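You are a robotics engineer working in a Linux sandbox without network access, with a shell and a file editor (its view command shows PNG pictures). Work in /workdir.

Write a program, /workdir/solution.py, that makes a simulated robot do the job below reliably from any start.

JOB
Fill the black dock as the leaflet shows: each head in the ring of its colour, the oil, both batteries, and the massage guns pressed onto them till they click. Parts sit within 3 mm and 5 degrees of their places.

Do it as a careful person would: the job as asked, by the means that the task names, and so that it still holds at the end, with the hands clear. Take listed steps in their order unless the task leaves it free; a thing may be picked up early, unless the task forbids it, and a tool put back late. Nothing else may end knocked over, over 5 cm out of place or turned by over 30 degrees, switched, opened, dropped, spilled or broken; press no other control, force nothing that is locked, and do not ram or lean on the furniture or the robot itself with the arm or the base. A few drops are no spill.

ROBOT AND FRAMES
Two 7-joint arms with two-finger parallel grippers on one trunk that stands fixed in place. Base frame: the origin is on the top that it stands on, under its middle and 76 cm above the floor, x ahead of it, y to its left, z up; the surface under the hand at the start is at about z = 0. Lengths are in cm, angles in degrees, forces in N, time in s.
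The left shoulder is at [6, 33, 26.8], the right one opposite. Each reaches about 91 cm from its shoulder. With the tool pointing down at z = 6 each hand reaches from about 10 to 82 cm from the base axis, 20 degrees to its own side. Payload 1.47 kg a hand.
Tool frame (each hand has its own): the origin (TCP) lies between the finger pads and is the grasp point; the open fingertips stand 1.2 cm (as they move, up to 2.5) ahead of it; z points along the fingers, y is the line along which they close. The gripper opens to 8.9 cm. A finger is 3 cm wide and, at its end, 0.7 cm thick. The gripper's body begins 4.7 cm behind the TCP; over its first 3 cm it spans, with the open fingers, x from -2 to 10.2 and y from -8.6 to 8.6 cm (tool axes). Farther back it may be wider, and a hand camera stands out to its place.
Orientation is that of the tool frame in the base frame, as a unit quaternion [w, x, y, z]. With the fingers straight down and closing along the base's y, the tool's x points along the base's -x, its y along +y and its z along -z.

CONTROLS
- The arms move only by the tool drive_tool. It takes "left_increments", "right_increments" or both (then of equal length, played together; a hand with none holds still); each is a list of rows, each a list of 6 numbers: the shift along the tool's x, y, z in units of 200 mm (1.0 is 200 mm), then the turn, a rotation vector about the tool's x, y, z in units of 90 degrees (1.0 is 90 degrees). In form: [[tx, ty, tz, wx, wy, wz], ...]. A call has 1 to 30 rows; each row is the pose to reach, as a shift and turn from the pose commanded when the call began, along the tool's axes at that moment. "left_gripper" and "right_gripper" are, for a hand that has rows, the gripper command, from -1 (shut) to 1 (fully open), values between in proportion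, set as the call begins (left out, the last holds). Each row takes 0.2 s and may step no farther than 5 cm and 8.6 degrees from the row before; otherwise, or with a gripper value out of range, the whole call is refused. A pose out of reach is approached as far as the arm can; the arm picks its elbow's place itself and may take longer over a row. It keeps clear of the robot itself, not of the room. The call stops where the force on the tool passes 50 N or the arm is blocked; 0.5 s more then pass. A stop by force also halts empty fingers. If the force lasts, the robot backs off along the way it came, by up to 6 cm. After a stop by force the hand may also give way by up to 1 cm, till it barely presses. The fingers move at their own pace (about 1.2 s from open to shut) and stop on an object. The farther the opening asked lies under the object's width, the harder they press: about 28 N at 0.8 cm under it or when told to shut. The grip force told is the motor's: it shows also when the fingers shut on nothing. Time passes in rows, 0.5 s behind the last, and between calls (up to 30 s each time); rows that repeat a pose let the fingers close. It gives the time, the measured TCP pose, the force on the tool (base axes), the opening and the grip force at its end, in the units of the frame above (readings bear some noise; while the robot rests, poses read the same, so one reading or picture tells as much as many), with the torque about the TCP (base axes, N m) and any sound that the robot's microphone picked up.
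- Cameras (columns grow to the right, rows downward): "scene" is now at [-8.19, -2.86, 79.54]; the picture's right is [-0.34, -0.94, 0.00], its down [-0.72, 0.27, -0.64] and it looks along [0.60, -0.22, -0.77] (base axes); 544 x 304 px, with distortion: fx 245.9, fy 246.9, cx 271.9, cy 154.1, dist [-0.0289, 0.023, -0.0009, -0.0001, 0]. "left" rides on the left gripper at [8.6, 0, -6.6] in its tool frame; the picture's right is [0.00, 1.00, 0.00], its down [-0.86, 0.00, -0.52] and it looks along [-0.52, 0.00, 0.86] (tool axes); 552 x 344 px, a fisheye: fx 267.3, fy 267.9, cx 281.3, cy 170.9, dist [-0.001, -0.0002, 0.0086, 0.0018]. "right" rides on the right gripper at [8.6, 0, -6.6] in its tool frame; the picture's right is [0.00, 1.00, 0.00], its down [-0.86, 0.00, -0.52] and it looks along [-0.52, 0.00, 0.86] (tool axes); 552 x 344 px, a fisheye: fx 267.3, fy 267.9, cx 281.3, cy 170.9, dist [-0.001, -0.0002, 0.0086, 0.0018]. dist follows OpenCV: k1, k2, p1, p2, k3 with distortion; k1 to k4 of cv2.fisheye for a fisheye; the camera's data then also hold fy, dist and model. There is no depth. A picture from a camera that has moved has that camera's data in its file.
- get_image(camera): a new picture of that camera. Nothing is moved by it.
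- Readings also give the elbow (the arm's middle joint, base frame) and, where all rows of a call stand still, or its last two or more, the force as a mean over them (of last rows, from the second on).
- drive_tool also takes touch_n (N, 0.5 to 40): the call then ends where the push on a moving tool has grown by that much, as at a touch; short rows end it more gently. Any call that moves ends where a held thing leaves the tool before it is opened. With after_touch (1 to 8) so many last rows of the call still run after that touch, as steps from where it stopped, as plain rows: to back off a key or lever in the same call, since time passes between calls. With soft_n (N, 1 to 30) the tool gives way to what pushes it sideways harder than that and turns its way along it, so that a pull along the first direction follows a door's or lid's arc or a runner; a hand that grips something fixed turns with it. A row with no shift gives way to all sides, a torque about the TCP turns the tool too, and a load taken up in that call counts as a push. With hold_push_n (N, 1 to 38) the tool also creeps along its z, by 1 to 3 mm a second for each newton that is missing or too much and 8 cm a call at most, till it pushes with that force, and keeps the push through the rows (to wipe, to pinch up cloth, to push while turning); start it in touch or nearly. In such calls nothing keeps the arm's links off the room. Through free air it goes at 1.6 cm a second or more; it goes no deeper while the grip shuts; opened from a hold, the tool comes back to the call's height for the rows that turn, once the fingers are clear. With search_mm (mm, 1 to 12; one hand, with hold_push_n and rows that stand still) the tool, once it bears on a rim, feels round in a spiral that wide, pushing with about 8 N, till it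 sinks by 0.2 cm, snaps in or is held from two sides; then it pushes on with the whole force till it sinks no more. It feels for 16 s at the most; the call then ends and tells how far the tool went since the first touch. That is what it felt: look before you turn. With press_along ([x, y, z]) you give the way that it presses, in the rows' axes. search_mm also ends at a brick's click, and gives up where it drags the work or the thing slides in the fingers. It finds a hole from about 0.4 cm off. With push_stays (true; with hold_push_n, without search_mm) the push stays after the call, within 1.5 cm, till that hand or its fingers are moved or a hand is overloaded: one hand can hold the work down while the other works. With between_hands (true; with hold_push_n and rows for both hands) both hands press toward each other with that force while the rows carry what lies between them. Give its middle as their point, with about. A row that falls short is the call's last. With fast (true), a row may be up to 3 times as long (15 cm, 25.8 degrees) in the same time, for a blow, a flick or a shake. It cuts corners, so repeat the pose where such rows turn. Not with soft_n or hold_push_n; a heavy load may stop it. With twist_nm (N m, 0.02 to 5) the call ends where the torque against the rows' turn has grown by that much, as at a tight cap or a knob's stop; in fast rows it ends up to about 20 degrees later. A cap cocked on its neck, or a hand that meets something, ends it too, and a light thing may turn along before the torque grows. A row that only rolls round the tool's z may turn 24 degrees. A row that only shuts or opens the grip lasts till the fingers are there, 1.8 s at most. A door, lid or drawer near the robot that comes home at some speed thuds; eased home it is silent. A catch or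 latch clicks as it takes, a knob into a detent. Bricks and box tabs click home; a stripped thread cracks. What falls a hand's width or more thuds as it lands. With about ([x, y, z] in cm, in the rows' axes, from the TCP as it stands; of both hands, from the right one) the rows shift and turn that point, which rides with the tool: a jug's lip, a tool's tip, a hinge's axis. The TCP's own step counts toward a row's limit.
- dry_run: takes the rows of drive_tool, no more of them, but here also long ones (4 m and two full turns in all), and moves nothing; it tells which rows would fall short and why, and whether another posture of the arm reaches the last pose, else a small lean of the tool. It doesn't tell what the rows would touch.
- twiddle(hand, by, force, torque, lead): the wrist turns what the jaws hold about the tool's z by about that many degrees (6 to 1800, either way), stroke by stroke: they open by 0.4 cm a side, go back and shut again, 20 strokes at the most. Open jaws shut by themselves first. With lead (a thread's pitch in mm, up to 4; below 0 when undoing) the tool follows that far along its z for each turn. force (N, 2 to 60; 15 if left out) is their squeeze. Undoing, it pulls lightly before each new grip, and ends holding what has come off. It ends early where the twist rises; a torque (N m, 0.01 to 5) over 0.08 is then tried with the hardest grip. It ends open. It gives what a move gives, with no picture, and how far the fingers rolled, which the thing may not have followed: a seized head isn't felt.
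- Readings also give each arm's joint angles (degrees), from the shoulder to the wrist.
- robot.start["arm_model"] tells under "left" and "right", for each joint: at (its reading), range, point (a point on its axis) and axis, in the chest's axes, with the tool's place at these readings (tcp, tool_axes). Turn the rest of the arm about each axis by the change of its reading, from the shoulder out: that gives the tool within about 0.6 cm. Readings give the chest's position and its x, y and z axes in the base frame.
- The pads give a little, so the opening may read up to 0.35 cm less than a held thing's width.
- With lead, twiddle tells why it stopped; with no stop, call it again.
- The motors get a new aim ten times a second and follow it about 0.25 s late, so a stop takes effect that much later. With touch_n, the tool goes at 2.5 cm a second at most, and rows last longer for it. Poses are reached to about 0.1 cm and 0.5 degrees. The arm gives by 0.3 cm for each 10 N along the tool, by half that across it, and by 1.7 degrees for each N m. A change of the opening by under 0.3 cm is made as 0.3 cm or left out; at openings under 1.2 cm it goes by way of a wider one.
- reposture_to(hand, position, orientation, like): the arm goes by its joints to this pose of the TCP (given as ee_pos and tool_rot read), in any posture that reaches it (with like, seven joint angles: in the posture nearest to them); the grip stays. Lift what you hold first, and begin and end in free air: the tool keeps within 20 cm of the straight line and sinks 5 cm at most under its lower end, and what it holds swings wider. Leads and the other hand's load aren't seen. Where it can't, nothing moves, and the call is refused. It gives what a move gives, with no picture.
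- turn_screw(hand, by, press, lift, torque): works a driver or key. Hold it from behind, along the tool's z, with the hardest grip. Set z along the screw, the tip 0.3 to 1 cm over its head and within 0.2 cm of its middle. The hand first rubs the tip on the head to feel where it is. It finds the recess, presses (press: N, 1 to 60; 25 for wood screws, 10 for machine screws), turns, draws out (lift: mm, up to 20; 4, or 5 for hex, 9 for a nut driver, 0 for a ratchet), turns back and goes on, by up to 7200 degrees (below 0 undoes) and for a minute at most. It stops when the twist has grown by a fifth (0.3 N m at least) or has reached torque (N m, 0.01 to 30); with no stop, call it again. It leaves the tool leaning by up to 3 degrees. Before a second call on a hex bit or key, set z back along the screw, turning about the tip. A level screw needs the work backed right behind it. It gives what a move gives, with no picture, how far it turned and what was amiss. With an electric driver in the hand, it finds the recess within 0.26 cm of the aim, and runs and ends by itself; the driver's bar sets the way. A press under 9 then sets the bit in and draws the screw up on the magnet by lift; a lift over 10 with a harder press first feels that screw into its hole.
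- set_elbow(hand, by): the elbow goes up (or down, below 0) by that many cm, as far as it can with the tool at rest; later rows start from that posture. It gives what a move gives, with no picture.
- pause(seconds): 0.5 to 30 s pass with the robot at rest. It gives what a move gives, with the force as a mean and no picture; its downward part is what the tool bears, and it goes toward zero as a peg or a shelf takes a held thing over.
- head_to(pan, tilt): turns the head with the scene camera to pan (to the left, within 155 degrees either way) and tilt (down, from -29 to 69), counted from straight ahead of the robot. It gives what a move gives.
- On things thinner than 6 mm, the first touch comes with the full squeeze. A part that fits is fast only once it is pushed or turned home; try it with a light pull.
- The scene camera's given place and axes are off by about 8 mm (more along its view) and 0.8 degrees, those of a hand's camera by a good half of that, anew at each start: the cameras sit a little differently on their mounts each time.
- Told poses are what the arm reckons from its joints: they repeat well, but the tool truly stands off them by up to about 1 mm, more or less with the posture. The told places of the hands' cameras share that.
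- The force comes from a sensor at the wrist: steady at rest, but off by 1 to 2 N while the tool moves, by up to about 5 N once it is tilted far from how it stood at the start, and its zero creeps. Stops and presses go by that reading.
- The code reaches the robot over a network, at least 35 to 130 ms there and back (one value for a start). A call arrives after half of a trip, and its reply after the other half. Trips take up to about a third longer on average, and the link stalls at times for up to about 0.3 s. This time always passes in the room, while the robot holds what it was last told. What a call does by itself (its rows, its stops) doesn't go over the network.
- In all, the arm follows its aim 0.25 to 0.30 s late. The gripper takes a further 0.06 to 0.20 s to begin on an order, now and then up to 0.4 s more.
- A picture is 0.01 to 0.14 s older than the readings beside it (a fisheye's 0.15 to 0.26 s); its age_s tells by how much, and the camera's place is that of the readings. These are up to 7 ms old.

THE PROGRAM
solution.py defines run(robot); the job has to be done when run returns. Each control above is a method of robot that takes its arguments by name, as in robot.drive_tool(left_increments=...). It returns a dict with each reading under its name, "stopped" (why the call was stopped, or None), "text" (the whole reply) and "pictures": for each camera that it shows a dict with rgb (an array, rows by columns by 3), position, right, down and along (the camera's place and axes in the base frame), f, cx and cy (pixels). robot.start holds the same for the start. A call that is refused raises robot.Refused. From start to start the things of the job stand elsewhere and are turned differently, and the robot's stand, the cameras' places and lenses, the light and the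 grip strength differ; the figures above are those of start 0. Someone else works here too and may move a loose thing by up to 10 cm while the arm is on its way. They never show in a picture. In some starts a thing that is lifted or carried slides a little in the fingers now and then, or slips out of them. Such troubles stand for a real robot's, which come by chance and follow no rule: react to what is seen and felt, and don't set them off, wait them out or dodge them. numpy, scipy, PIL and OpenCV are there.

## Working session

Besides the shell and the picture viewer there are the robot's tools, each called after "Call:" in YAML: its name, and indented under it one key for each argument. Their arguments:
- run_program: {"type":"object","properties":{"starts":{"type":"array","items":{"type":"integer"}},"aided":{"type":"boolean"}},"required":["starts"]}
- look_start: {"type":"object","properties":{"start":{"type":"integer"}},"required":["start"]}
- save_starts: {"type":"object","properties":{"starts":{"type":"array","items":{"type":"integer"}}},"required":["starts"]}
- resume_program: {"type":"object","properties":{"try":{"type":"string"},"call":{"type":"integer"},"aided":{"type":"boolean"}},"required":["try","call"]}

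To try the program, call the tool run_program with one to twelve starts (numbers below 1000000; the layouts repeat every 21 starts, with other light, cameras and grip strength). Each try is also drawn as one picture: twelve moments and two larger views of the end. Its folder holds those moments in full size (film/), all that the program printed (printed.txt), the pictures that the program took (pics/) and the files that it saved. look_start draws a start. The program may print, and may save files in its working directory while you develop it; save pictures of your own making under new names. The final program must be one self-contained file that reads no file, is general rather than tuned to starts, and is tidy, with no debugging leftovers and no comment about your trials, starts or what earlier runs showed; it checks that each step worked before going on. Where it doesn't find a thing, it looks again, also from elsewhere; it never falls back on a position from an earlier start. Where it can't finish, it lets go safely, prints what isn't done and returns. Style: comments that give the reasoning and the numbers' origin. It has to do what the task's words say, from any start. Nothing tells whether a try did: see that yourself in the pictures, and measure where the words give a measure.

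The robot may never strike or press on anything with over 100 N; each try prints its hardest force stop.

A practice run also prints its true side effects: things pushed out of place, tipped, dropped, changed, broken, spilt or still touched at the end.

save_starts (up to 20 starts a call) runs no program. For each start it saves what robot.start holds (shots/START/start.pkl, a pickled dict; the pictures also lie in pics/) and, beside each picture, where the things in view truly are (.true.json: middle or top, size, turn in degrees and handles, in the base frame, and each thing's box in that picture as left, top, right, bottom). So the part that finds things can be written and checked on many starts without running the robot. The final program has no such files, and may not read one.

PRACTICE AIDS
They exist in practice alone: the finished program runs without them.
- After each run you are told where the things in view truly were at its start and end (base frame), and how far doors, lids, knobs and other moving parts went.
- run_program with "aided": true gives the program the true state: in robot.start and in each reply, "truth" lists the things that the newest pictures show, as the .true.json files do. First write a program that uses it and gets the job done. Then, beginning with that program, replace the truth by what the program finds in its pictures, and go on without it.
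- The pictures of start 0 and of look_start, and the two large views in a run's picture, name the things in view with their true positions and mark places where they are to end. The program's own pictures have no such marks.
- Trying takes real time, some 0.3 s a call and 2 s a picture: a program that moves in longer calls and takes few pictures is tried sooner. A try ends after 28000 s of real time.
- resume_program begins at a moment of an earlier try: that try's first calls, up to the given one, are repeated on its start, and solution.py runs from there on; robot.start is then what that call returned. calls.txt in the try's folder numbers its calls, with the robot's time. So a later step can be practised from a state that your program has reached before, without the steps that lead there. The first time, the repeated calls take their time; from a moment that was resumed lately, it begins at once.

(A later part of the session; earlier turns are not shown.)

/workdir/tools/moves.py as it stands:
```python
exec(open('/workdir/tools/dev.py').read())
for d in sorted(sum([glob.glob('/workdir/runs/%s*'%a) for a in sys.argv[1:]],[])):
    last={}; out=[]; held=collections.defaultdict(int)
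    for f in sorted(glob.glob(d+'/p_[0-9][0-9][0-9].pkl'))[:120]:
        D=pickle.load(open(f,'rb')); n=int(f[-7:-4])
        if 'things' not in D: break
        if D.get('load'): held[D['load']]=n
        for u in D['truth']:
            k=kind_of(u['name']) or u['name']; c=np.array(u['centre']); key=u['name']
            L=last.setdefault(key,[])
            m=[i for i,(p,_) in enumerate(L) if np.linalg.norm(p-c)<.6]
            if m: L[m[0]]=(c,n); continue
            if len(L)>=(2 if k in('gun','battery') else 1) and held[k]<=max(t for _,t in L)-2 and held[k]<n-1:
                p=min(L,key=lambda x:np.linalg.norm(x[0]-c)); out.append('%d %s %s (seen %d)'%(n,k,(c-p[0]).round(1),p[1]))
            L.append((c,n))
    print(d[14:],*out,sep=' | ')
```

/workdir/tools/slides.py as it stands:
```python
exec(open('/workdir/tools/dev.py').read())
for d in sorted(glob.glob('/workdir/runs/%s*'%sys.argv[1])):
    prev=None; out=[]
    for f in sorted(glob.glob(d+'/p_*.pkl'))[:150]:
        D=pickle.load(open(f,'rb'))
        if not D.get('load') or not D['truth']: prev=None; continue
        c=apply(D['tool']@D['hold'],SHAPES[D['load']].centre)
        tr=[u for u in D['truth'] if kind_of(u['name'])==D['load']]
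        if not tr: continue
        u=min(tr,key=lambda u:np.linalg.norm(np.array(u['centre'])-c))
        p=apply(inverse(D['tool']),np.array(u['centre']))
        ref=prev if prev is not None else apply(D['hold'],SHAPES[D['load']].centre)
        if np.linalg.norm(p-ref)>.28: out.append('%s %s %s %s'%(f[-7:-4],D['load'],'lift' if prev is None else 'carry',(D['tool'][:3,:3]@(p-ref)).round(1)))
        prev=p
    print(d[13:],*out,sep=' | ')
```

```bash
cd /workdir; cat src/e_world.py src/f_plan.py
```

```text
# ---------------------------------------------------------------------------------------------
# What is where.
# ---------------------------------------------------------------------------------------------

FURNISHINGS = ('dock', 'leaflet', 'tray')
CELL = 2                # the table is mapped in squares of this size
CELLS = np.stack(np.meshgrid(np.arange(14, 71, CELL), np.arange(-96, 61, CELL), 0.0), -1)[:, :, 0]
CLUTTER_HEIGHT = 17     # the tallest other thing on the table is a storage box of 16 cm


def as_it_rests(thing, rise=1e-3):
    return tumbled(thing) if thing.tilt > 0.5 else sliding(thing, rise)


def misfit(part, place):
    """How far a part is from a place, in cm at its middle and in degrees; like turns are alike."""
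    relative, period = inverse(place) @ part.pose, part.shape.period
    twist = abs(wrap(heading(relative[:3, 0]), period)) if period else 0
    return np.linalg.norm(part.centre - apply(place, part.shape.centre)), max(part.tilt, twist)


class World:
    def __init__(self):
        # In the order of the search: the oil's white cap would pass for the cushion, and a
        # battery's teal for a gun's band. Trays show best once what stands in them is known.
        self.everything = [Thing(kind, np.eye(4)) for kind in (
            'dock', 'leaflet', 'oil', 'battery', 'battery', 'gun', 'gun', 'ball', 'flat', 'bullet',
            'fork', 'wedge', 'cushion', 'tray', 'tray')]
        self.dock, self.leaflet = self.everything[:2]
        self.things = []                    # those whose place is known
        self.hunches = []                   # spots where a lost thing may have been seen
        self.cluttered = np.zeros((0, 3))   # the cells that other things take up

    @property
    def lost(self):
        return [thing for thing in self.everything if thing not in self.things]

    @property
    def loose_parts(self):
        return [thing for thing in self.things
                if thing.kind not in FURNISHINGS and thing not in self.dock.riders]

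    @property
    def clutter(self):
        """Points of all else that is in the way, but for where a known thing has come to be."""
        cells = self.cluttered
        if len(cells):
            cells = cells[self.footprints.query(cells)[0] > 6]
        # A leaflet that has not been made out may be any of them.
        heights = np.where((cells[:, :1] > TABLE[0][0]) & (self.leaflet in self.lost),
                           self.leaflet.shape.height, CLUTTER_HEIGHT)
        return np.vstack([cells + Z * heights * share for share in np.linspace(0.05, 1, 11)])

    @property
    def footprints(self):
        return cKDTree(np.vstack([thing.points[::4] * (1, 1, 0) for thing in self.things] + [np.zeros(3)]))

    def place(self, index):
        return self.dock.pose @ PLACES[index][1]

    def occupant(self, index):
        return next((part for part in self.dock.riders if part.kind == PLACES[index][0]
                     and misfit(part, self.place(index))[0] < 2), None)

    def add(self, thing, docked=False):
        self.things = self.things + [thing] + thing.riders
        if docked:
            self.dock.riders = self.dock.riders + [thing]
            # A gun hides its battery, but could not sit at that height without it.
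            for battery in self.lost:
                if battery.kind == 'battery' and thing.kind == 'gun' and not self.battery_under(thing):
                    battery.pose = shifted(thing.pose, -Z * BATTERY_SHOULDER)
                    self.add(battery, docked)

    def battery_under(self, gun):
        return next((part for part in self.dock.riders if part.kind == 'battery'
                     and gap(part.pose, gun.pose)[0] < BATTERY_SHOULDER + 1), None)

    def seated(self, part, witnesses=2):
        """Is it in a place of its own, within the job's 0.3 cm and 5 degrees and the error of seeing?

        A single view is unsure along its line of sight, and only tells a part that sits on a rim.
        """
        most_shift, most_angle = (0.4, 5) if witnesses > 1 else (1, 10)
        misfits = [misfit(part, self.dock.pose @ place) for kind, place in PLACES if kind == part.kind]
        return self.dock in self.things and any(shift < most_shift and angle < most_angle
                                                for shift, angle in misfits)

    def lose(self, thing):
        self.things = [other for other in self.things if other is not thing and other not in thing.riders]
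        self.dock.riders = [rider for rider in self.dock.riders if rider is not thing]

    def possible(self, thing):
        """Does the thing keep out of the table and of the others?"""
        points = apply(thing.pose, thing.shape.marks[0])
        if thing.kind in FURNISHINGS:
            return abs(thing.pose[2, 3]) < 1.5 and np.mean(floor_under(points, self.things) > 0) < 0.05
        return points[:, 2].min() > -0.5 and all(
            np.mean(other.distance(points) < -0.1) < 0.1
            for other in self.things if other.kind not in FURNISHINGS)

    def ground(self):
        """Sets standing things exactly on what they stand on, which pins them in a single view."""
        for thing in sorted(self.things, key=lambda thing: thing.kind not in FURNISHINGS):
            sink = -thing.pose[2, 3]
            if thing.kind not in FURNISHINGS:
                sink += floor_under(thing.pose[None, :3, 3], self.things)[0]
            if thing.kind in FURNISHINGS or (thing.tilt < 0.5 and abs(sink) < 0.6):
                thing.move_to(shifted(thing.pose, Z * sink))

    def trials(self, thing, rests, views, unexplained):
        """Fits the thing at its likeliest poses. Yields those that can be, with their scores."""
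        shape, part = thing.shape, thing.kind not in FURNISHINGS
        poses = np.vstack([guesses(shape, rest, unexplained, self.things * part) for rest in rests])
        if part and rests[0] is shape.rests[0] and self.dock in self.things:
            poses = np.vstack([poses, [self.place(index) for index in range(len(PLACES))]])
        # What a standing thing stands on may not be known yet, so it may rise by a tray's floor.
        starts = [polish(as_it_rests(Thing(thing.kind, start), 0.4), unexplained)
                  for start in likeliest(shape, poses, unexplained, 12, 0.12)]
        for start in likeliest(shape, np.reshape(starts, (-1, 4, 4)), unexplained, 5, 0.3):
            thing.move_to(start)
            scene = self.things + thing.riders
            fit([as_it_rests(thing, 0.4)], views, scene, (10, 6, 4, 3, 2))
            score, witnesses = judge(thing, views, scene)
            if witnesses >= min(2, len(views)) and self.possible(thing):
                yield score, thing.pose

    def search(self, views, target, things):
        """Looks for lost things in views of a target. Far from it, the proof must be stronger."""
        off_parts = [view.without(view.blockers + self.things, ('slate', 'tray')) for view in views]
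        for thing in things:
            if thing in self.things:
                continue
            unexplained = off_parts
            if thing.kind in FURNISHINGS:
                unexplained = [view.without(self.things) for view in off_parts]
            last_seen, score, best = thing.pose, 0, None
            for rests in (thing.shape.rests[:1], thing.shape.rests[1:]):
                if rests and score < CERTAIN + 0.1:
                    score, best = max([(score, best), *self.trials(thing, rests, views, unexplained)],
                                      key=lambda trial: trial[0])
            if score > LIKELY:
                thing.move_to(best)
                if score > CERTAIN or np.linalg.norm((thing.centre - target)[:2]) < 18:
                    thing.false_alarms += np.linalg.norm(thing.centre - apply(last_seen, thing.shape.centre)) < 0.5
                    self.add(thing, self.seated(thing))
                    off_parts = [view.without([thing] + thing.riders, ('slate', 'tray')) for view in off_parts]
                    continue
                self.hunches.append(thing.centre)
            thing.move_to(last_seen)
        self.ground()

    def check(self, views, target):
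        """Fits anew what stands round a target, and tells whether all of it is still there."""
        known = self.things
        hidden = [self.battery_under(part) for part in self.dock.riders if part.kind == 'gun']
        for thing in known:
            if (thing not in self.things or thing in hidden + [self.leaflet]
                    or np.linalg.norm((thing.centre - target)[:2]) > 18):
                continue
            before, docked = thing.pose, thing in self.dock.riders
            if docked:
                belief = Belief(thing, (0.1, 0.1, 0.1), (0.3, 0.3, 3))
            else:
                leeway = 0.3 if thing.tilt > 0.5 else 1e-3
                belief = Belief(thing, (0.5, 0.5, leeway), (12 * leeway, 12 * leeway, 5))
            fit([belief], views, self.things)
            score, witnesses = judge(thing, views, self.things)
            wrong = score < LIKELY or (docked and not self.seated(thing, witnesses))
            if docked or wrong or not witnesses:
                thing.move_to(before)
            # One view no longer counts against a thing that has been doubted twice for nothing.
            if wrong and witnesses > (thing.false_alarms > 1):
                self.lose(thing)
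            elif witnesses > 1 and thing in self.loose_parts and self.seated(thing):
                self.lose(thing)
                self.add(thing, docked=True)
        return all(thing in self.things for thing in known)

    def aim(self, view):
        """Fits the dock to a view from over a hole, and tells whether it is still there.

        Just a corner of it may show, but that is the one that matters, and the camera's errors
        are then the same for the hole as for the load.
        """
        fit([Belief(self.dock, (0.1, 0.1, 1e-3), (1e-3, 1e-3, 0.3))], [view], self.things, (4, 3, 2))
        if judge(self.dock, [view], self.things)[0] < LIKELY and self.dock.false_alarms < 2:
            self.lose(self.dock)
        return self.dock in self.things

    def map_clutter(self, views):
        """Takes all of the table for cluttered that is neither seen bare nor by a known thing."""
        cells = CELLS.reshape(-1, 3)
        bare, seen = np.zeros((2, len(cells)))
        for view in views:
            labels = view.without(view.blockers + self.things).labels_at(cells)
            bare += labels == LABELS.index('wood')
            seen += labels > 0
        cluttered = (bare <= 0.5 * seen) & (self.footprints.query(cells)[0] > 3)
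        # Specks are shadows or glare.
        cluttered = cv2.morphologyEx(cluttered.reshape(CELLS.shape[:2]).astype(np.uint8),
                                     cv2.MORPH_OPEN, np.ones((3, 3), np.uint8))
        self.cluttered = CELLS[cluttered > 0]


# ---------------------------------------------------------------------------------------------
# Planning: how to hold a part so that it can be both taken and put down.
# ---------------------------------------------------------------------------------------------

# Where the pads may meet a part: the height on it, the direction in which they close (0: along
# its y, 90: along its x, None: any) and its width there. The lower grip on a gun, by its handle,
# serves to stand up one that lies.
CONTACTS = {'cushion': [(4.8, None, 3.4)], 'wedge': [(5.8, 90, 4.2)], 'fork': [(5.7, 90, 4.35)],
            'bullet': [(3.9, None, 2.4)], 'flat': [(4.4, None, 3.8)], 'ball': [(4.8, None, 4.15)],
            'oil': [(6.3, None, 3.4)], 'battery': [(4.4, 0, 4.0), (4.4, 90, 3.4)],
            'gun': [(BARREL_HEIGHT, 90, 5.0), (3.4, 0, 3.9)]}
# Where that point lies on the pads: how far from the fingertips, how far off their middle line,
# and the cost of it. A deep grip leaves a part room to slide; only a pad's corner can reach a
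# small part that lies flat.
PAD_SPOTS = [(2.6, 0, 0), (1.9, 0, 10), (1.2, 0, 30), (0.7, 0, 80),
             (0.8, 0.8, 120), (0.8, -0.8, 120), (0.45, 1, 170), (0.45, -1, 170)]
SLACK = 1.4         # the fingers open this much wider than the part
STANDOFF = 7.0      # the empty hand comes and goes along its fingers, from this far back
LIFT = 4.0          # a held part rises clear of holes and pegs, which are 2 cm deep
MOST_LEAN = 62      # a hand that leans farther comes too near the table
# A lying gun is taken from above and so goes onto its battery with the hand level.
DOCK_LEANS = {'standing': 47, 'lying': 100}
EASY = 140          # a plan that costs more has a shallow grip, a narrow gap or a steep lean


@functools.lru_cache(None)
def grips(kind):
    """Ways to hold a part: cost, the tool's pose in the part's frame, the width held.

    A gun may roll about its barrel. That shows only by its handle, which the barrel hides unless
    the hand leans so that its camera is lower.
    """
    return [(cost + 40 * (height == BARREL_HEIGHT and lean >= 0),
             pose(Z * height) @ turn(Z, yaw) @ turn(Y, lean) @ DOWN
             @ pose((aside, 0, depth - fingertip(width))), width)
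            for height, closing, width in CONTACTS[kind]
            for yaw in (range(0, 360, 15) if closing is None else (closing, closing + 180))
            for lean in range(-135, 136, 15) for depth, aside, cost in PAD_SPOTS]


def lean_of(tool):
    return angle_between(tool[:3, 2], -Z)


class Station:
    """The hand at a part where it takes it or puts it down, with its ways there and back."""

    def __init__(self, part, where, hold, width, taking):
        self.part, self.where, self.hold, self.width, self.taking = part, where, hold, width, taking
        self.tool = where @ inverse(hold)
        self.opening = min(width + SLACK, FULL_OPENING)

    @property
    def empty_way(self):
        return [self.tool @ pose(-Z * back) for back in np.linspace(0, STANDOFF, 6)]

    @property
    def loaded_way(self):
        return [shifted(self.tool, Z * up) for up in np.linspace(0, LIFT, 3)]

    @property
    def load(self):
        return apply(self.hold, self.part.shape.skin[0])

    def clearance(self, room):
        """The least gap on these ways between things and the hand, or the part that is put down."""
        part = Thing(self.part.kind, self.where)
        sweeps = [(p, gripper_points(self.opening)) for p in self.empty_way]
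        sweeps += [(p, gripper_points(self.width)) for p in self.loaded_way]
        if not self.taking:     # all but the part's foot, which goes into a hole
            points = part.points
            sweeps.append((np.eye(4), points[points[:, 2] > points[:, 2].min() + 2.9]))
        least = np.inf
        for p, points in sweeps:
            if len(points) and least > 0:
                least = min(least, room.clearance(apply(p, points)))
        hand = apply(self.tool, gripper_points(self.opening))
        return least if least > 0 and part.distance(hand).min() > 0.25 else 0

    def crowding(self, room):
        """A cost for narrow gaps. It is endless for one within the error of seeing."""
        clearance = self.clearance(room.others)
        return 60 * max(1 - clearance, 0) if clearance > 0.12 else np.inf

    def route(self, arm, room, start=None):
        """The way here, and the pose and posture in which the hand leaves; or None."""
        if self.taking:
            onward = self.empty_way[::-1] + self.loaded_way
            route = arm.route(onward, room.whole, self.opening, None, start)
        else:
            onward = self.loaded_way[::-1] + self.empty_way
            route = arm.route(onward, room.others, self.width, self.load, start)
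        return route and (route[0], (onward[-1], route[1]))


Rooms = collections.namedtuple('Rooms', 'whole others')     # with and without the part at hand
# Poses for a part, each with a cost, and how far the hand may lean there.
Goals = collections.namedtuple('Goals', 'poses costs most_lean')


def cheapest(bounds, work_out, most_cost):
    """Yields (cost, station) by rising cost, given a lower bound for each cost.

    work_out gives the true pair for an index. That takes time, so it is put off till it matters.
    """
    queue = [(bound, i, None) for i, bound in enumerate(bounds) if bound < most_cost]
    heapq.heapify(queue)
    while queue:
        cost, i, station = heapq.heappop(queue)
        if station:
            yield cost, station
        else:
            cost, station = work_out(i)
            if cost < most_cost:
                heapq.heappush(queue, (cost, i, station))


def goal_costs(arm, hold, goals):
    tools = np.reshape(goals.poses, (-1, 4, 4)) @ inverse(hold)
    return np.where(-tools[:, 2, 2] > np.cos(np.radians(goals.most_lean)),
                    goals.costs + arm.strain(tools), np.inf)


def put_stations(arm, part, hold, width, goals, room):
    costs = goal_costs(arm, hold, goals)

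    def work_out(i):
        station = Station(part, goals.poses[i], hold, width, taking=False)
        return costs[i] + station.crowding(room), station

    return cheapest(costs, work_out, np.inf)


def way_to_put(arm, part, hold, width, goals, room, start=None):
    """The station at which to put a held part at one of the goals, and the way there."""
    for _, station in itertools.islice(put_stations(arm, part, hold, width, goals, room), 12):
        route = station.route(arm, room, start)
        if route:
            return station, route[0]
    return None


def way_to_take(arm, part, goals, room, failed, most_cost):
    """The station at which to take a part so that it can be put at one of the goals, and the way.

    failed: tool poses at which taking has gone wrong.
    """
    options = []
    for cost, grip, width in grips(part.kind):
        tool = part.pose @ grip
        if (lean_of(tool) < MOST_LEAN and abs(tool[2, 1]) < 0.45
                and not any(np.less(gap(tool, bad), (0.5, 10)).all() for bad in failed)):
            options.append((cost + arm.strain(tool)[0], inverse(grip), width))

    def work_out(i):
        cost, hold, width = options[i]
        station = Station(part, part.pose, hold, width, taking=True)
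        cost += station.crowding(room)
        if cost < most_cost:
            cost += next(put_stations(arm, part, hold, width, goals, room), [np.inf])[0]
        return cost, station

    bounds = [cost + goal_costs(arm, hold, goals).min(initial=np.inf) for cost, hold, _ in options]
    for _, station in itertools.islice(cheapest(bounds, work_out, most_cost), 60):
        route = station.route(arm, room)
        if route and way_to_put(arm, part, station.hold, station.width, goals, room, route[1]):
            return station, route[0]
    return None


def turns_of(where, period):
    """A pose, and its turns about the upright by which the part is as well placed."""
    return [pose(where[:3, 3]) @ turn(Z, yaw) @ pose(axes=where[:3, :3])
            for yaw in range(0, 360, period or 15)]


def free_spots(part, rests, dock, room, wanted):
    """Goals on the bare table, with room round them and the dock near, but off the wanted parts.

    They lie within easy reach of the right arm, as only that one gets to all of the dock.
    """
    shape, shoulder = part.shape, SHOULDERS['right']
    cells = CELLS[::2, ::2].reshape(-1, 3)
    reach = np.linalg.norm((cells - shoulder)[:, :2], axis=1)
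    cells = cells[(reach > 38) & (reach < 60) & (cells[:, 0] > 30) & (cells[:, 1] < 16)]
    space = np.min([room.others.tree.query(cells + Z * height)[0] for height in (1, 8, 15)], axis=0)
    to_part, to_dock, *to_wanted = (np.linalg.norm((cells - thing.centre)[:, :2], axis=1)
                                    for thing in [part, dock] + wanted)
    # The spot where the part is now has been found wanting.
    cost = (np.interp(to_part, (4, 8, 108), (60, 0, 50)) + to_dock / 2 + 6 * np.maximum(11 - space, 0)
            + sum(15 * np.maximum(19 - distance, 0) for distance in to_wanted))
    poses, costs = [], []
    for rest, i in itertools.product(rests, [i for i in np.argsort(cost) if space[i] > 4][:8]):
        foot = apply(rest, shape.centre) * (1, 1, 0) + Z * apply(rest, shape.corners)[:, 2].min()
        for spot in turns_of(pose(cells[i]), 30):
            goal = spot @ pose(-foot) @ rest
            # A part that lies is stood up most easily if it lies across the arm's direction.
            if abs(goal[:2, 2] @ unit((cells[i] - shoulder)[:2])) < 0.5:
                poses.append(goal)
                costs.append(cost[i])
    return Goals(poses, costs, MOST_LEAN)
```

```bash
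cd /workdir; cat src/g_job.py; cat tools/wrap.py
```

```text
# ---------------------------------------------------------------------------------------------
# The job. Each step is chosen afresh from what is known to be where, so that after any upset
# (a thing moved, a part slipped) the robot only has to look again and carry on.
# ---------------------------------------------------------------------------------------------

CAMERA = np.array([8.6, 0, -6.6])   # a hand's camera in the tool frame
CAMERA_PITCH = 31.1                 # it looks this far inward from the fingers' direction
OVER_ALL_PARTS = 19                 # a gun in the dock reaches up to 17.4 cm
# Views from high up, as target and pitch: they need no knowledge of what stands on the table.
OVERVIEWS = {'dock': [((56, -25, 0), 5), ((56, -5, 0), 0), ((54, -45, 0), 5)],
             'leaflet': [((32, -12, 5), 40), ((34, -25, 5), 32), ((36, 0, 5), 30)]}
# Three close views cover some 36 cm of the table; these spots cover it all, the middle first.
SEARCH_SPOTS = [(60, -50, 3), (60, 4, 3), (58, -23, 3), (58, -76, 3), (58, 30, 3),
                (40, -48, 3), (40, 16, 3), (42, -16, 3), (36, -76, 3)]
PATIENCE = 30                       # steps spent on one place before it is given up
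TOUCH = 4                           # N; twice the error of the force's reading in motion
HARDEST_PRESS = 45                  # N; no push fit needs more, and the arm stops at 50


def viewpoint(target, distance, bearing, pitch, yaw):
    """The tool pose whose camera looks at a target from that bearing, so far off straight down."""
    return (pose(target) @ turn(Z, bearing) @ turn(Y, pitch) @ pose(Z * distance)
            @ turn(Z, yaw - bearing) @ turn(Y, CAMERA_PITCH) @ DOWN @ pose(-CAMERA))


class Job:
    def __init__(self, robot):
        readings = dict(robot.start)
        self.right, self.left = Arm(robot, 'right', readings), Arm(robot, 'left', readings)
        self.arm = self.right               # the one at work; the other waits at its home
        self.upsets = (Setback, robot.Refused)
        self.world = World()
        self.views = []                     # all that were taken in searching
        self.missing = []                   # what a whole search has not turned up
        self.clicked = set()                # the places whose guns were heard to click
        self.steps = collections.Counter()  # spent on each place
        self.misses = 0                     # how often the load has failed to go down or to show
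        self.was_lying = False              # whether the load lay when it was taken
        self.set_down = set()               # the parts that have been put somewhere before
        self.failed = []                    # tool poses at which taking has gone wrong
        self.upset_before = False
        self.inspected = False

    # Getting about

    def other(self, arm):
        return self.left if arm is self.right else self.right

    def use(self, arm):
        if arm is not self.arm:
            self.go_home()
            self.arm = arm
        if not arm.calibrated:
            self.calibrate()

    def rooms(self, arm, part=None, without=None):
        points = np.vstack([self.world.clutter, self.other(arm).bulk_at_home])
        things = [thing for thing in self.world.things if thing is not without]
        return Rooms(Room(things, points), Room([thing for thing in things if thing is not part], points))

    def go_to_any(self, goals, lowest=0):
        """Goes to the first of the goals at which hand and load are clear and over that height."""
        arm, room = self.arm, self.rooms(self.arm).whole
        arm.raise_elbow()
        load = apply(arm.hold, arm.load.shape.skin[0]) if arm.load else np.zeros((0, 3))
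        for goal in itertools.compress(goals, np.isfinite(arm.strain(goals))):
            points = apply(goal, np.vstack([gripper_points(arm.opening), load]))
            if points[:, 2].min() > lowest and room.clearance(points) > 1.5:
                route = arm.route([goal], room, arm.opening, load)
                if route:
                    arm.go(route[0])
                    return True
        return False

    def go_home(self):
        with contextlib.suppress(*self.upsets):
            self.go_to_any([self.arm.home])
        self.arm.unfold()

    def recover(self):
        """Backs away from whatever the hand is at, and notes whether it still has its load."""
        arm = self.arm
        arm.call('pause', seconds=1.5)      # emptied fingers take that long to shut
        if arm.slipped:
            self.let_go()
        if arm.tool[2, 3] < OVER_ALL_PARTS + LIFT:
            away = Z * LIFT if arm.load else -arm.tool[:3, 2] * STANDOFF
            arm.drive(glide(arm.tool, shifted(arm.tool, away)))
        if not arm.load:
            arm.set_fingers(FULL_OPENING)
        if self.upset_before:               # the arm may have got into a bad posture
            self.go_home()

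    # Looking

    def look(self):
        """A picture, once the arm has come to rest. Measures how a load sits in the fingers."""
        arm = self.arm
        arm.call('pause', seconds=0.5)
        view = View(arm.call('get_image', camera=arm.side)['pictures'][arm.side], arm)
        arm.check_grip()
        if arm.load and not measure_hold(view, self.world.things):
            self.misses += 1
        return view

    def views_of(self, target):
        """Pictures of a spot from both sides and from above; later ones from other directions."""
        outward = heading(target - SHOULDERS[self.arm.side])
        twist = (0, 20, -20)[len(self.views) // 20 % 3]
        views = []
        for side, pitch in ((-80, 27), (0, 8), (80, 27)):
            # Turning the hand along calibrates best. Far out it must point outward instead, and
            # farther still it must keep to the near side.
            if self.go_to_any([viewpoint(target, distance, outward + twist + side * round_by, pitch,
                                         outward + 180 + side * along)
                               for round_by, along in ((1, 1), (1, 0.5), (1, 0), (1.6, 0))
                               for distance in (28, 31, 35, 40)], OVER_ALL_PARTS):
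                views.append(self.look())
        self.views += views
        return views

    def glance(self, target):
        """Checks by one picture that all is as believed round a target. Tells whether it is."""
        return self.world.check([self.look()], target)

    def get_bearings(self):
        """Finds the dock, and the leaflet that the arms have to keep clear of."""
        world = self.world
        for thing in (world.dock, world.leaflet):
            for target, pitch in OVERVIEWS[thing.kind]:
                if thing in world.lost and self.go_to_any([viewpoint(target, 44, 0, pitch, 180)]):
                    self.views.append(self.look())
                    world.search(self.views[-1:], target, [thing])
        if world.dock in world.lost:
            raise Setback('the dock is not to be seen')

    def calibrate(self):
        """Finds from views of the dock how the camera truly sits on the hand."""
        arm, world, dock = self.arm, self.world, self.world.dock
        if dock in world.lost:
            self.get_bearings()
        # The first camera has to place the dock as well; the second finds it placed.
        leeway = 2 if arm is self.right else 0.05
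        views = self.views_of(dock.centre)
        calibrate_roughly(arm, views, dock, leeway)
        fit([Belief(dock, (leeway, leeway, 1e-3), (1e-3, 1e-3, 7 * leeway))], views, world.things,
            (6, 4, 3, 2), arm)
        scores = [judge(dock, [view], world.things)[0] for view in views]
        arm.calibrated = min(scores, default=0) > LIKELY
        if not arm.calibrated:
            arm.mount = np.eye(4)
            world.lose(dock)
            self.go_home()
            self.arm = self.right
            raise Setback('the views of the dock disagree')

    @property
    def lost(self):
        return [thing for thing in self.world.lost if thing not in (self.arm.load, self.world.leaflet)]

    def survey(self):
        """Seeks what is lost: where it was last seen or may have been glimpsed, then all over."""
        world, visited = self.world, []
        spots = [thing.centre for thing in self.lost] + SEARCH_SPOTS
        while spots and self.lost:
            spot = np.array([*(world.hunches or spots).pop(0)[:2], 3])
            if on_table(spot[None])[0] and all(np.linalg.norm(spot - seen) > 8 for seen in visited):
                visited.append(spot)
                if not self.arm.load:
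                    self.use(self.left if spot[1] > 25 else self.right)
                views = self.views_of(spot)
                # The search comes first, as a thing that is not known may hide one that is.
                if views:
                    world.search(views, spot, self.lost + [world.leaflet])
                    if not world.check(views, spot):
                        world.search(views, spot, self.lost)
        self.missing, world.hunches = self.lost, []
        if not len(world.cluttered):
            world.map_clutter(self.views)

    def inspect(self):
        """Measures all parts in the dock. Those that sit wrong are taken up again."""
        self.use(self.right)
        self.world.check(self.views_of(self.world.dock.centre), self.world.dock.centre)
        self.inspected = True

    # Handling

    @property
    def undone(self):
        return [index for index, (kind, _) in enumerate(PLACES)
                if not self.world.occupant(index) or (kind == 'gun' and index not in self.clicked)]

    @property
    def open_places(self):
        """Those still to be worked on. A gun needs its battery, which comes two places earlier."""
        undone = self.undone
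        return [index for index in undone if self.steps[index] < PATIENCE
                and not (PLACES[index][0] == 'gun' and index - 2 in undone)]

    @property
    def task(self):
        return next(iter(self.open_places), None)

    @property
    def wanted(self):
        """The kind of part that the task needs."""
        return next((PLACES[index][0] for index in self.open_places), None)

    def goals(self, arm, part, how, room):
        if how == 'dock':
            poses = [goal for index in self.open_places
                     if PLACES[index][0] == part.kind and not self.world.occupant(index)
                     for goal in turns_of(self.world.place(index), part.shape.period)]
            return Goals(poses, [0] * len(poses), DOCK_LEANS['lying' if self.was_lying else 'standing'])
        if how == 'stand':
            rests = [np.eye(4)]
        elif how == 'lay':
            rests = [rest @ turn(Z, roll) for rest in part.shape.rests if abs(rest[2, 2]) < 0.5
                     for roll in range(0, 360, part.shape.period or 45)]
        else:
            rests = [pose(axes=(DOWN @ arm.hold)[:3, :3])]
        wanted = [other for other in self.world.loose_parts if other.kind == self.wanted != part.kind]
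        return free_spots(part, rests, self.world.dock, room, wanted)

    def ways(self, part):
        """What might be done with a part, the best first.

        A part that cannot go straight to its place is stood on the table to be gripped anew. So
        is one that has missed it twice: it may have rolled between the pads, which does not show.
        If it cannot even be stood up, it is laid down the way in which that is easiest next time.
        """
        return ['dock'] * (part.kind == self.wanted and self.misses < 2) + ['stand'] + ['lay'] * self.was_lying

    def plan_for(self, part, most_cost, without=None):
        """The arm, station and way by which to take a part, if need be as though another were gone."""
        self.was_lying = bool(part.tilt > 20)
        for how, arm in itertools.product(self.ways(part), (self.right, self.left)):
            if how == 'dock' or most_cost > EASY or part not in self.set_down:
                room = self.rooms(arm, part, without)
                plan = way_to_take(arm, part, self.goals(arm, part, how, room), room, self.failed, most_cost)
                if plan:
                    return arm, *plan
        return None

    def fetch(self, kind):
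        """Takes a part of that kind, or first the neighbour that hems it in. Easy ways go first."""
        loose, self.misses = self.world.loose_parts, 0
        # Of two like parts a lying one goes first, while it still has the choice of places.
        parts = sorted((part for part in loose if part.kind == kind),
                       key=lambda part: abs(part.centre[1] - SHOULDERS['right'][1]) - 10 * part.tilt)
        gaps = {other: parts[0].distance(other.points).min() for other in loose if other is not parts[0]}
        neighbours = sorted((other for other in gaps if gaps[other] < 8), key=gaps.get)
        in_the_way = (other for other in neighbours if self.plan_for(parts[0], EASY, without=other))
        for candidates, most_cost in ((parts[:1], EASY), (in_the_way, EASY), (parts + neighbours, np.inf)):
            for part in candidates:
                plan = self.plan_for(part, most_cost)
                if plan:
                    return self.take(*plan[1:]) if plan[0] is self.arm else self.use(plan[0])
        self.failed = []
        self.world.lose(parts[0])
        raise Setback(f'no way to take the {kind}')

    def take(self, station, path):
        arm, part, world = self.arm, station.part, self.world
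        arm.go(path, station.opening)
        if not self.glance(part.centre) or gap(part.pose, station.where)[0] > 0.35:
            return
        station = Station(part, part.pose, station.hold, station.width, taking=True)
        world.lose(part)
        self.failed.append(station.tool)
        arm.move(station.empty_way[-1])
        if arm.feel(station.tool, 1.5 * TOUCH) > 0.4:
            raise Setback(f'the fingers met something short of the {part.kind}')
        arm.set_fingers(0)
        if abs(arm.opening - station.width) > 0.6:
            arm.set_fingers(station.opening)
            raise Setback(f'the fingers missed the {part.kind}')
        self.failed.pop()
        arm.load, arm.hold, arm.width = part, station.hold, arm.opening
        arm.go(glide(arm.tool, station.loaded_way[-1], step=0.5))
        self.look()

    def put(self):
        """Takes the load to the best goal that it can get to; at worst it is left as it hangs."""
        arm, part, world = self.arm, self.arm.load, self.world
        room = self.rooms(arm)
        for how in self.ways(part) + ['leave']:
            plan = way_to_put(arm, part, arm.hold, arm.width, self.goals(arm, part, how, room), room)
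            if plan:
                break
        else:
            raise Setback(f'no way to put down the {part.kind}')
        station, path = plan
        in_dock = inverse(world.dock.pose) @ station.where
        arm.go(path)
        view, docking = self.look(), how == 'dock'
        if (world.check([view], station.where[:3, 3]) and (not docking or world.aim(view))
                and how in self.ways(part) + ['leave']):
            where = world.dock.pose @ in_dock if docking else station.where
            shift, turned = gap(where @ inverse(arm.hold), station.tool)
            if shift < 0.6 and turned < 5:      # otherwise the plan no longer holds
                self.lower(Station(part, where, arm.hold, arm.width, taking=False), docking)

    def lower(self, station, docking):
        """Lowers the load till it bears, lets go and looks at it."""
        arm, part, world = self.arm, station.part, self.world
        arm.move(station.loaded_way[-1])
        # Slow rows keep the touch light. On a hole's rim a part stops 1.7 cm or more short, and
        # beside the dock it goes too deep.
        arm.feel(shifted(station.tool, -HOLE_FLOOR * Z), TOUCH, step=0.15)
        if docking and arm.tool[2, 3] - station.tool[2, 3] > 1.2:
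            arm.feel_for_hole(1.5 * TOUCH)
        if docking and not -0.5 < arm.tool[2, 3] - station.tool[2, 3] < 0.8:
            self.misses += 1
            world.lose(world.dock)
            raise Setback(f'the {part.kind} did not go into its place')
        arm.set_fingers(station.opening)
        arm.load, part.pose = None, station.where
        world.add(part, docking)
        self.set_down.add(part)
        self.inspected = False
        arm.move(arm.tool @ pose(-Z * STANDOFF))
        self.glance(part.centre)

    def press(self, index):
        """Presses a gun home with the shut fingertips; in a grip it would slide first."""
        arm, world = self.arm, self.world

        def over_gun(height, yaw):
            return world.place(index) @ pose(Z * (SHAPES['gun'].height + fingertip(0) + height)) @ turn(Z, yaw) @ DOWN

        arm.set_fingers(0)
        # At 0 and 180 degrees the fingertips' long side lies across the barrel.
        yaw = next((yaw for yaw in (0, 180, 30, 210, -30, 150) if self.go_to_any([over_gun(4, yaw)])), None)
        if yaw is None:
            self.use(self.other(arm))
            raise Setback('no way to press a gun')
        if not self.glance(world.occupant(index).centre):
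            return
        arm.move(over_gun(4, yaw))
        unloaded = arm.reading('wrist_force')
        if abs(arm.feel(over_gun(-0.6, yaw), TOUCH, step=0.2) - 0.6) > 0.8:
            world.lose(world.occupant(index))
            raise Setback('a gun is not at its height')
        line = arm.tool[:3, 3]
        for _ in range(20):
            force = arm.reading('wrist_force') - unloaded
            if index in self.clicked or force[2] > HARDEST_PRESS - 2:
                break
            # A step of 0.3 cm adds 4 to 10 N. Across the tool the arm gives 0.015 cm for each N;
            # it bends aside under the push, which would drag the dock if it were not undone.
            step = line - arm.tool[:3, 3] + 0.015 * force
            step[2] = -0.03 * min(10, HARDEST_PRESS - force[2])
            if arm.drive([shifted(arm.tool, step)] * 3).get('heard') == 'snap':
                self.clicked.add(index)
        arm.drive(glide(arm.tool, shifted(arm.tool, Z * 5), step=0.5))
        arm.set_fingers(FULL_OPENING)

    def let_go(self):
        """Gives up a load. If the fingers still pinch it, it is first lowered till it bears."""
        arm = self.arm
        if arm.load:
            if arm.opening > 0.5:
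                arm.feel(shifted(arm.tool, -arm.tool[2, 3] * Z), TOUCH)
            arm.load.pose, arm.load = arm.tool @ arm.hold, None
            arm.set_fingers(arm.width + SLACK)

    def step(self):
        """Does the next thing that needs doing. Tells whether there was any."""
        task, world = self.task, self.world
        self.steps[task] += 1
        self.arm.raise_elbow()
        if not self.arm.calibrated:
            self.calibrate()
        elif any(thing not in self.missing for thing in self.lost):
            self.survey()
        elif task is not None and world.dock in self.lost:
            self.steps[task] += PATIENCE // 3
            self.missing = []
        elif self.arm.load:
            self.put()
        elif task is None:
            if self.inspected:
                return False
            self.inspect()
        elif world.occupant(task):
            self.press(task)
        elif any(part.kind == self.wanted for part in world.loose_parts):
            self.fetch(self.wanted)
        else:
            self.steps[task] += PATIENCE // 3
            self.missing = []
        return True

    def work(self):
        self.left.unfold()
        self.right.unfold()
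        while self.steps[None] < PATIENCE:
            try:
                if not self.step():
                    break
                self.upset_before = False
            except self.upsets as upset:
                print(f'Looking again: {upset}')
                with contextlib.suppress(*self.upsets):
                    self.recover()
                self.upset_before = True
        with contextlib.suppress(*self.upsets):
            self.let_go()
        self.go_home()


def run(robot):
    job = Job(robot)
    job.work()
    undone = [PLACES[index][0] for index in job.undone]
    print('Not done: ' + ', '.join(undone) if undone else 'The dock is filled and both guns have clicked.')


# ======================= development only =======================
import sys, pickle, time, traceback
np.set_printoptions(precision=2, suppress=True, linewidth=200)
NAME={'massage gun dock':'dock','massage oil bottle':'oil','gun battery':'battery','massage gun':'gun','massage gun dock leaflet':'leaflet'}
def kind_of(n): return NAME.get(n) or ('tray' if n.endswith('parts tray') else n.split()[0] if n.endswith('massage head') else None)
DEV=dict(n=0,calls=0,job=None,t0=time.time(),truth=[])
def log(*a):
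    j=DEV['job']; print('[c%d t%.0f r%.0f]'%(DEV['calls'],j.arm.readings['time'] if j else 0,time.time()-DEV['t0']),*a)
def terr(t,p=None):
    p=t.pose if p is None else p
    c=[u for u in DEV['truth'] if kind_of(u['name'])==t.kind]
    if not c: return ''
    ce=apply(p,t.shape.centre); u=min(c,key=lambda u:np.linalg.norm(np.array(u['centre'])-ce))
    return 'err%s y%.0f t%.0f/%s'%((ce-u['centre']).round(2),wrap(heading(p[:3,0])-u['yaw'],t.shape.period or 1e-9),angle_between(p[:3,2],Z),u.get('tilt'))
_call=Arm.call
def call(self,control,**kw):
    if DEV['calls']>800: raise SystemError('dev cutoff')
    DEV['calls']+=1; q0=self.joints; r=_call(self,control,**kw)
    if control=='get_image': DEV['pic']=r['pictures'][self.side]; DEV['truth']=r.get('truth') or []
    if control=='set_elbow': log('   elbow',q0.round(),self.joints.round())
    if kw.get('search_mm'): log('   SEARCH',r['text'][:420].replace('\n',' '))
    if r.get('stopped') or r.get('heard'): log('  ',control,'STOP',r.get('stopped'),'HEARD',r.get('heard'),'F',self.reading('wrist_force'),'w',self.opening,self.tool[:3,3])
    return r
Arm.call=call
_View=View.__init__
def vinit(self,picture,arm):
    _View(self,picture,arm); DEV['n']+=1; self.n=DEV['n']; w=DEV['job'].world
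    pickle.dump(dict(pic=picture,truth=DEV['truth'],side=arm.side,tool=arm.tool,opening=arm.opening,joints=arm.joints,mount=arm.mount,load=arm.load.kind if arm.load else None,hold=arm.hold,
        things=[(t.kind,t.pose,t in w.dock.riders) for t in w.things],cluttered=w.cluttered,calls=DEV['calls']),open('p_%03d.pkl'%self.n,'wb'))
View.__init__=vinit
_judge=judge
def judge(thing,views,scene):
    s=_judge(thing,views,scene); f=sys._getframe(1).f_code.co_name
    if f=='check': DEV['chk'].append((thing,s,thing.pose))
    elif f!='trials': DEV.setdefault('j',[]).append('%.2f'%s[0])
    else: thing.best=max(getattr(thing,'best',0),s[0])
    return s
_check=World.check
def check(self,views,target):
    DEV['chk']=[]; before={t:t.pose for t in self.things}; ok=_check(self,views,target)
    log(' check',[v.n for v in views],' | '.join('%s%s %.2f/%d d%.2f a%.1f %s'%('LOST ' if t not in self.things else '',t.kind,*s,np.linalg.norm(apply(p,t.shape.centre)-apply(before[t],t.shape.centre)),gap(p,before[t])[1],terr(t,p) if np.linalg.norm((t.centre-target)[:2])<1 or t.kind=='dock' or t not in self.things or len(views)>1 else '') for t,s,p in DEV['chk'] if s[1])); return ok
World.check=check
_search=World.search
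def search(self,views,target,things):
    before=list(self.things)
    things=[t for t in things if t not in self.things]
    for t in things: t.best=0
    _search(self,views,target,things)
    log(' search',[v.n for v in views],np.round(target),'not:',' '.join('%s %.2f'%(t.kind,t.best) for t in things if t not in self.things),'hunches',np.round(self.hunches).tolist())
    for t in self.things:
        if t not in before and t in things: print('      found %s %.2f'%(t.kind,t.best),t.centre,'yaw %.0f tilt %.0f'%(heading(t.pose[:3,0]),t.tilt),terr(t),'RIDER' if t in self.dock.riders else '')
World.search=search
_mh=measure_hold
def measure_hold(view,scene):
    h=view.arm.hold; DEV['j']=[]; ok=_mh(view,scene); a=view.arm; c=a.load.shape.centre
    log(' hold',view.n,a.load.kind,DEV['j'],'d',apply(a.hold,c)-apply(h,c),'rot',np.degrees(spin(a.hold@inverse(h))).round(1),'w%.2f'%a.opening,terr(a.load)); return ok
_feel=Arm.feel
def feel(self,goal,force,**kw):
    r=_feel(self,goal,force,**kw); log(' feel left %.2f'%r,'F',self.reading('wrist_force'),'off',self.tool[:3,3]-goal[:3,3]); return r
Arm.feel=feel
def desc(t): return '%s y%.0f l%.0f'%(t[:3,3].round(1),yaw_and_lean(t)[0],lean_of(t))
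def traced(name):
    f=getattr(Job,name)
    def g(self,*a,**k):
        x=''
        if name in('take','lower'): x='%s %s c%.2f'%(a[0].part.kind,desc(a[0].tool),a[0].clearance(self.rooms(self.arm,a[0].part).others))+(' SPOT' if name=='lower' and not a[1] else '')+' q%s'%self.arm.joints.round()
        if name in('fetch','press'): x=a[0]
        DEV['j']=[]; log(name,self.arm.side[0],x); r=f(self,*a,**k)
        if name=='calibrate': log(' mount',self.arm.mount[:3,3],np.degrees(spin(self.arm.mount)),DEV['j'],terr(self.world.dock))
        return r
    setattr(Job,name,g)
for n_ in 'calibrate get_bearings survey inspect fetch take put lower press recover go_home'.split(): traced(n_)
_drive=Arm.drive
def drive(self,path,opening=None,**o):
    r=_drive(self,path,opening,**o)
    if sys._getframe(1).f_code.co_name=='press': log('   press F',self.reading('wrist_force'),self.tool[:3,3])
    return r
Arm.drive=drive
_init=Job.__init__
def init(self,robot): _init(self,robot); DEV['job']=self
Job.__init__=init
_run=run
def run(robot):
    out=sys.stdout; sys.stdout=open('log.txt','w',buffering=1); DEV.update(n=0,calls=0,t0=time.time())
    try: _run(robot)
    except Exception: traceback.print_exc(file=sys.stdout)
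    log('end'); sys.stdout.close(); sys.stdout=out
    L=open('log.txt').read().splitlines(); print('\n'.join([l[:130] for l in L if l.startswith('Looking')][:3]+L[-2:]))
```

```bash
cd /workdir; for d in runs/021_*; do echo "== $d"; grep -c SEARCH $d/log.txt; grep -n "^Looking" $d/log.txt | cut -c1-200; tail -2 $d/log.txt; done; python tools/moves.py 021; python tools/slides.py 021
```

```text
== runs/021_start24
0
The dock is filled and both guns have clicked.
[c359 t820 r961] end
== runs/021_start27
0
The dock is filled and both guns have clicked.
[c349 t804 r970] end
== runs/021_start34
0
The dock is filled and both guns have clicked.
[c296 t706 r848] end
== runs/021_start40
0
The dock is filled and both guns have clicked.
[c302 t676 r816] end
== runs/021_start44
0
The dock is filled and both guns have clicked.
[c309 t700 r861] end
== runs/021_start56
0
141:Looking again: stopped in row 7 (right hand): the held thing left the tool; the commanded pose is now the measured one
166:Looking again: no way to press a gun
The dock is filled and both guns have clicked.
[c320 t715 r876] end
== runs/021_start60
1
The dock is filled and both guns have clicked.
[c345 t798 r947] end
== runs/021_start62
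1
The dock is filled and both guns have clicked.
[c364 t875 r999] end
021_start24
021_start27
021_start34
021_start40
021_start44
021_start56
021_start60
021_start62
/021_start24 | 021 gun lift [-0.  -0.1 -1.7] | 051 battery carry [ 0.  -0.  -0.5]
/021_start27
/021_start34
/021_start40
/021_start44
/021_start56 | 061 gun lift [-0.3  0.  -0.4]
/021_start60
/021_start62
```

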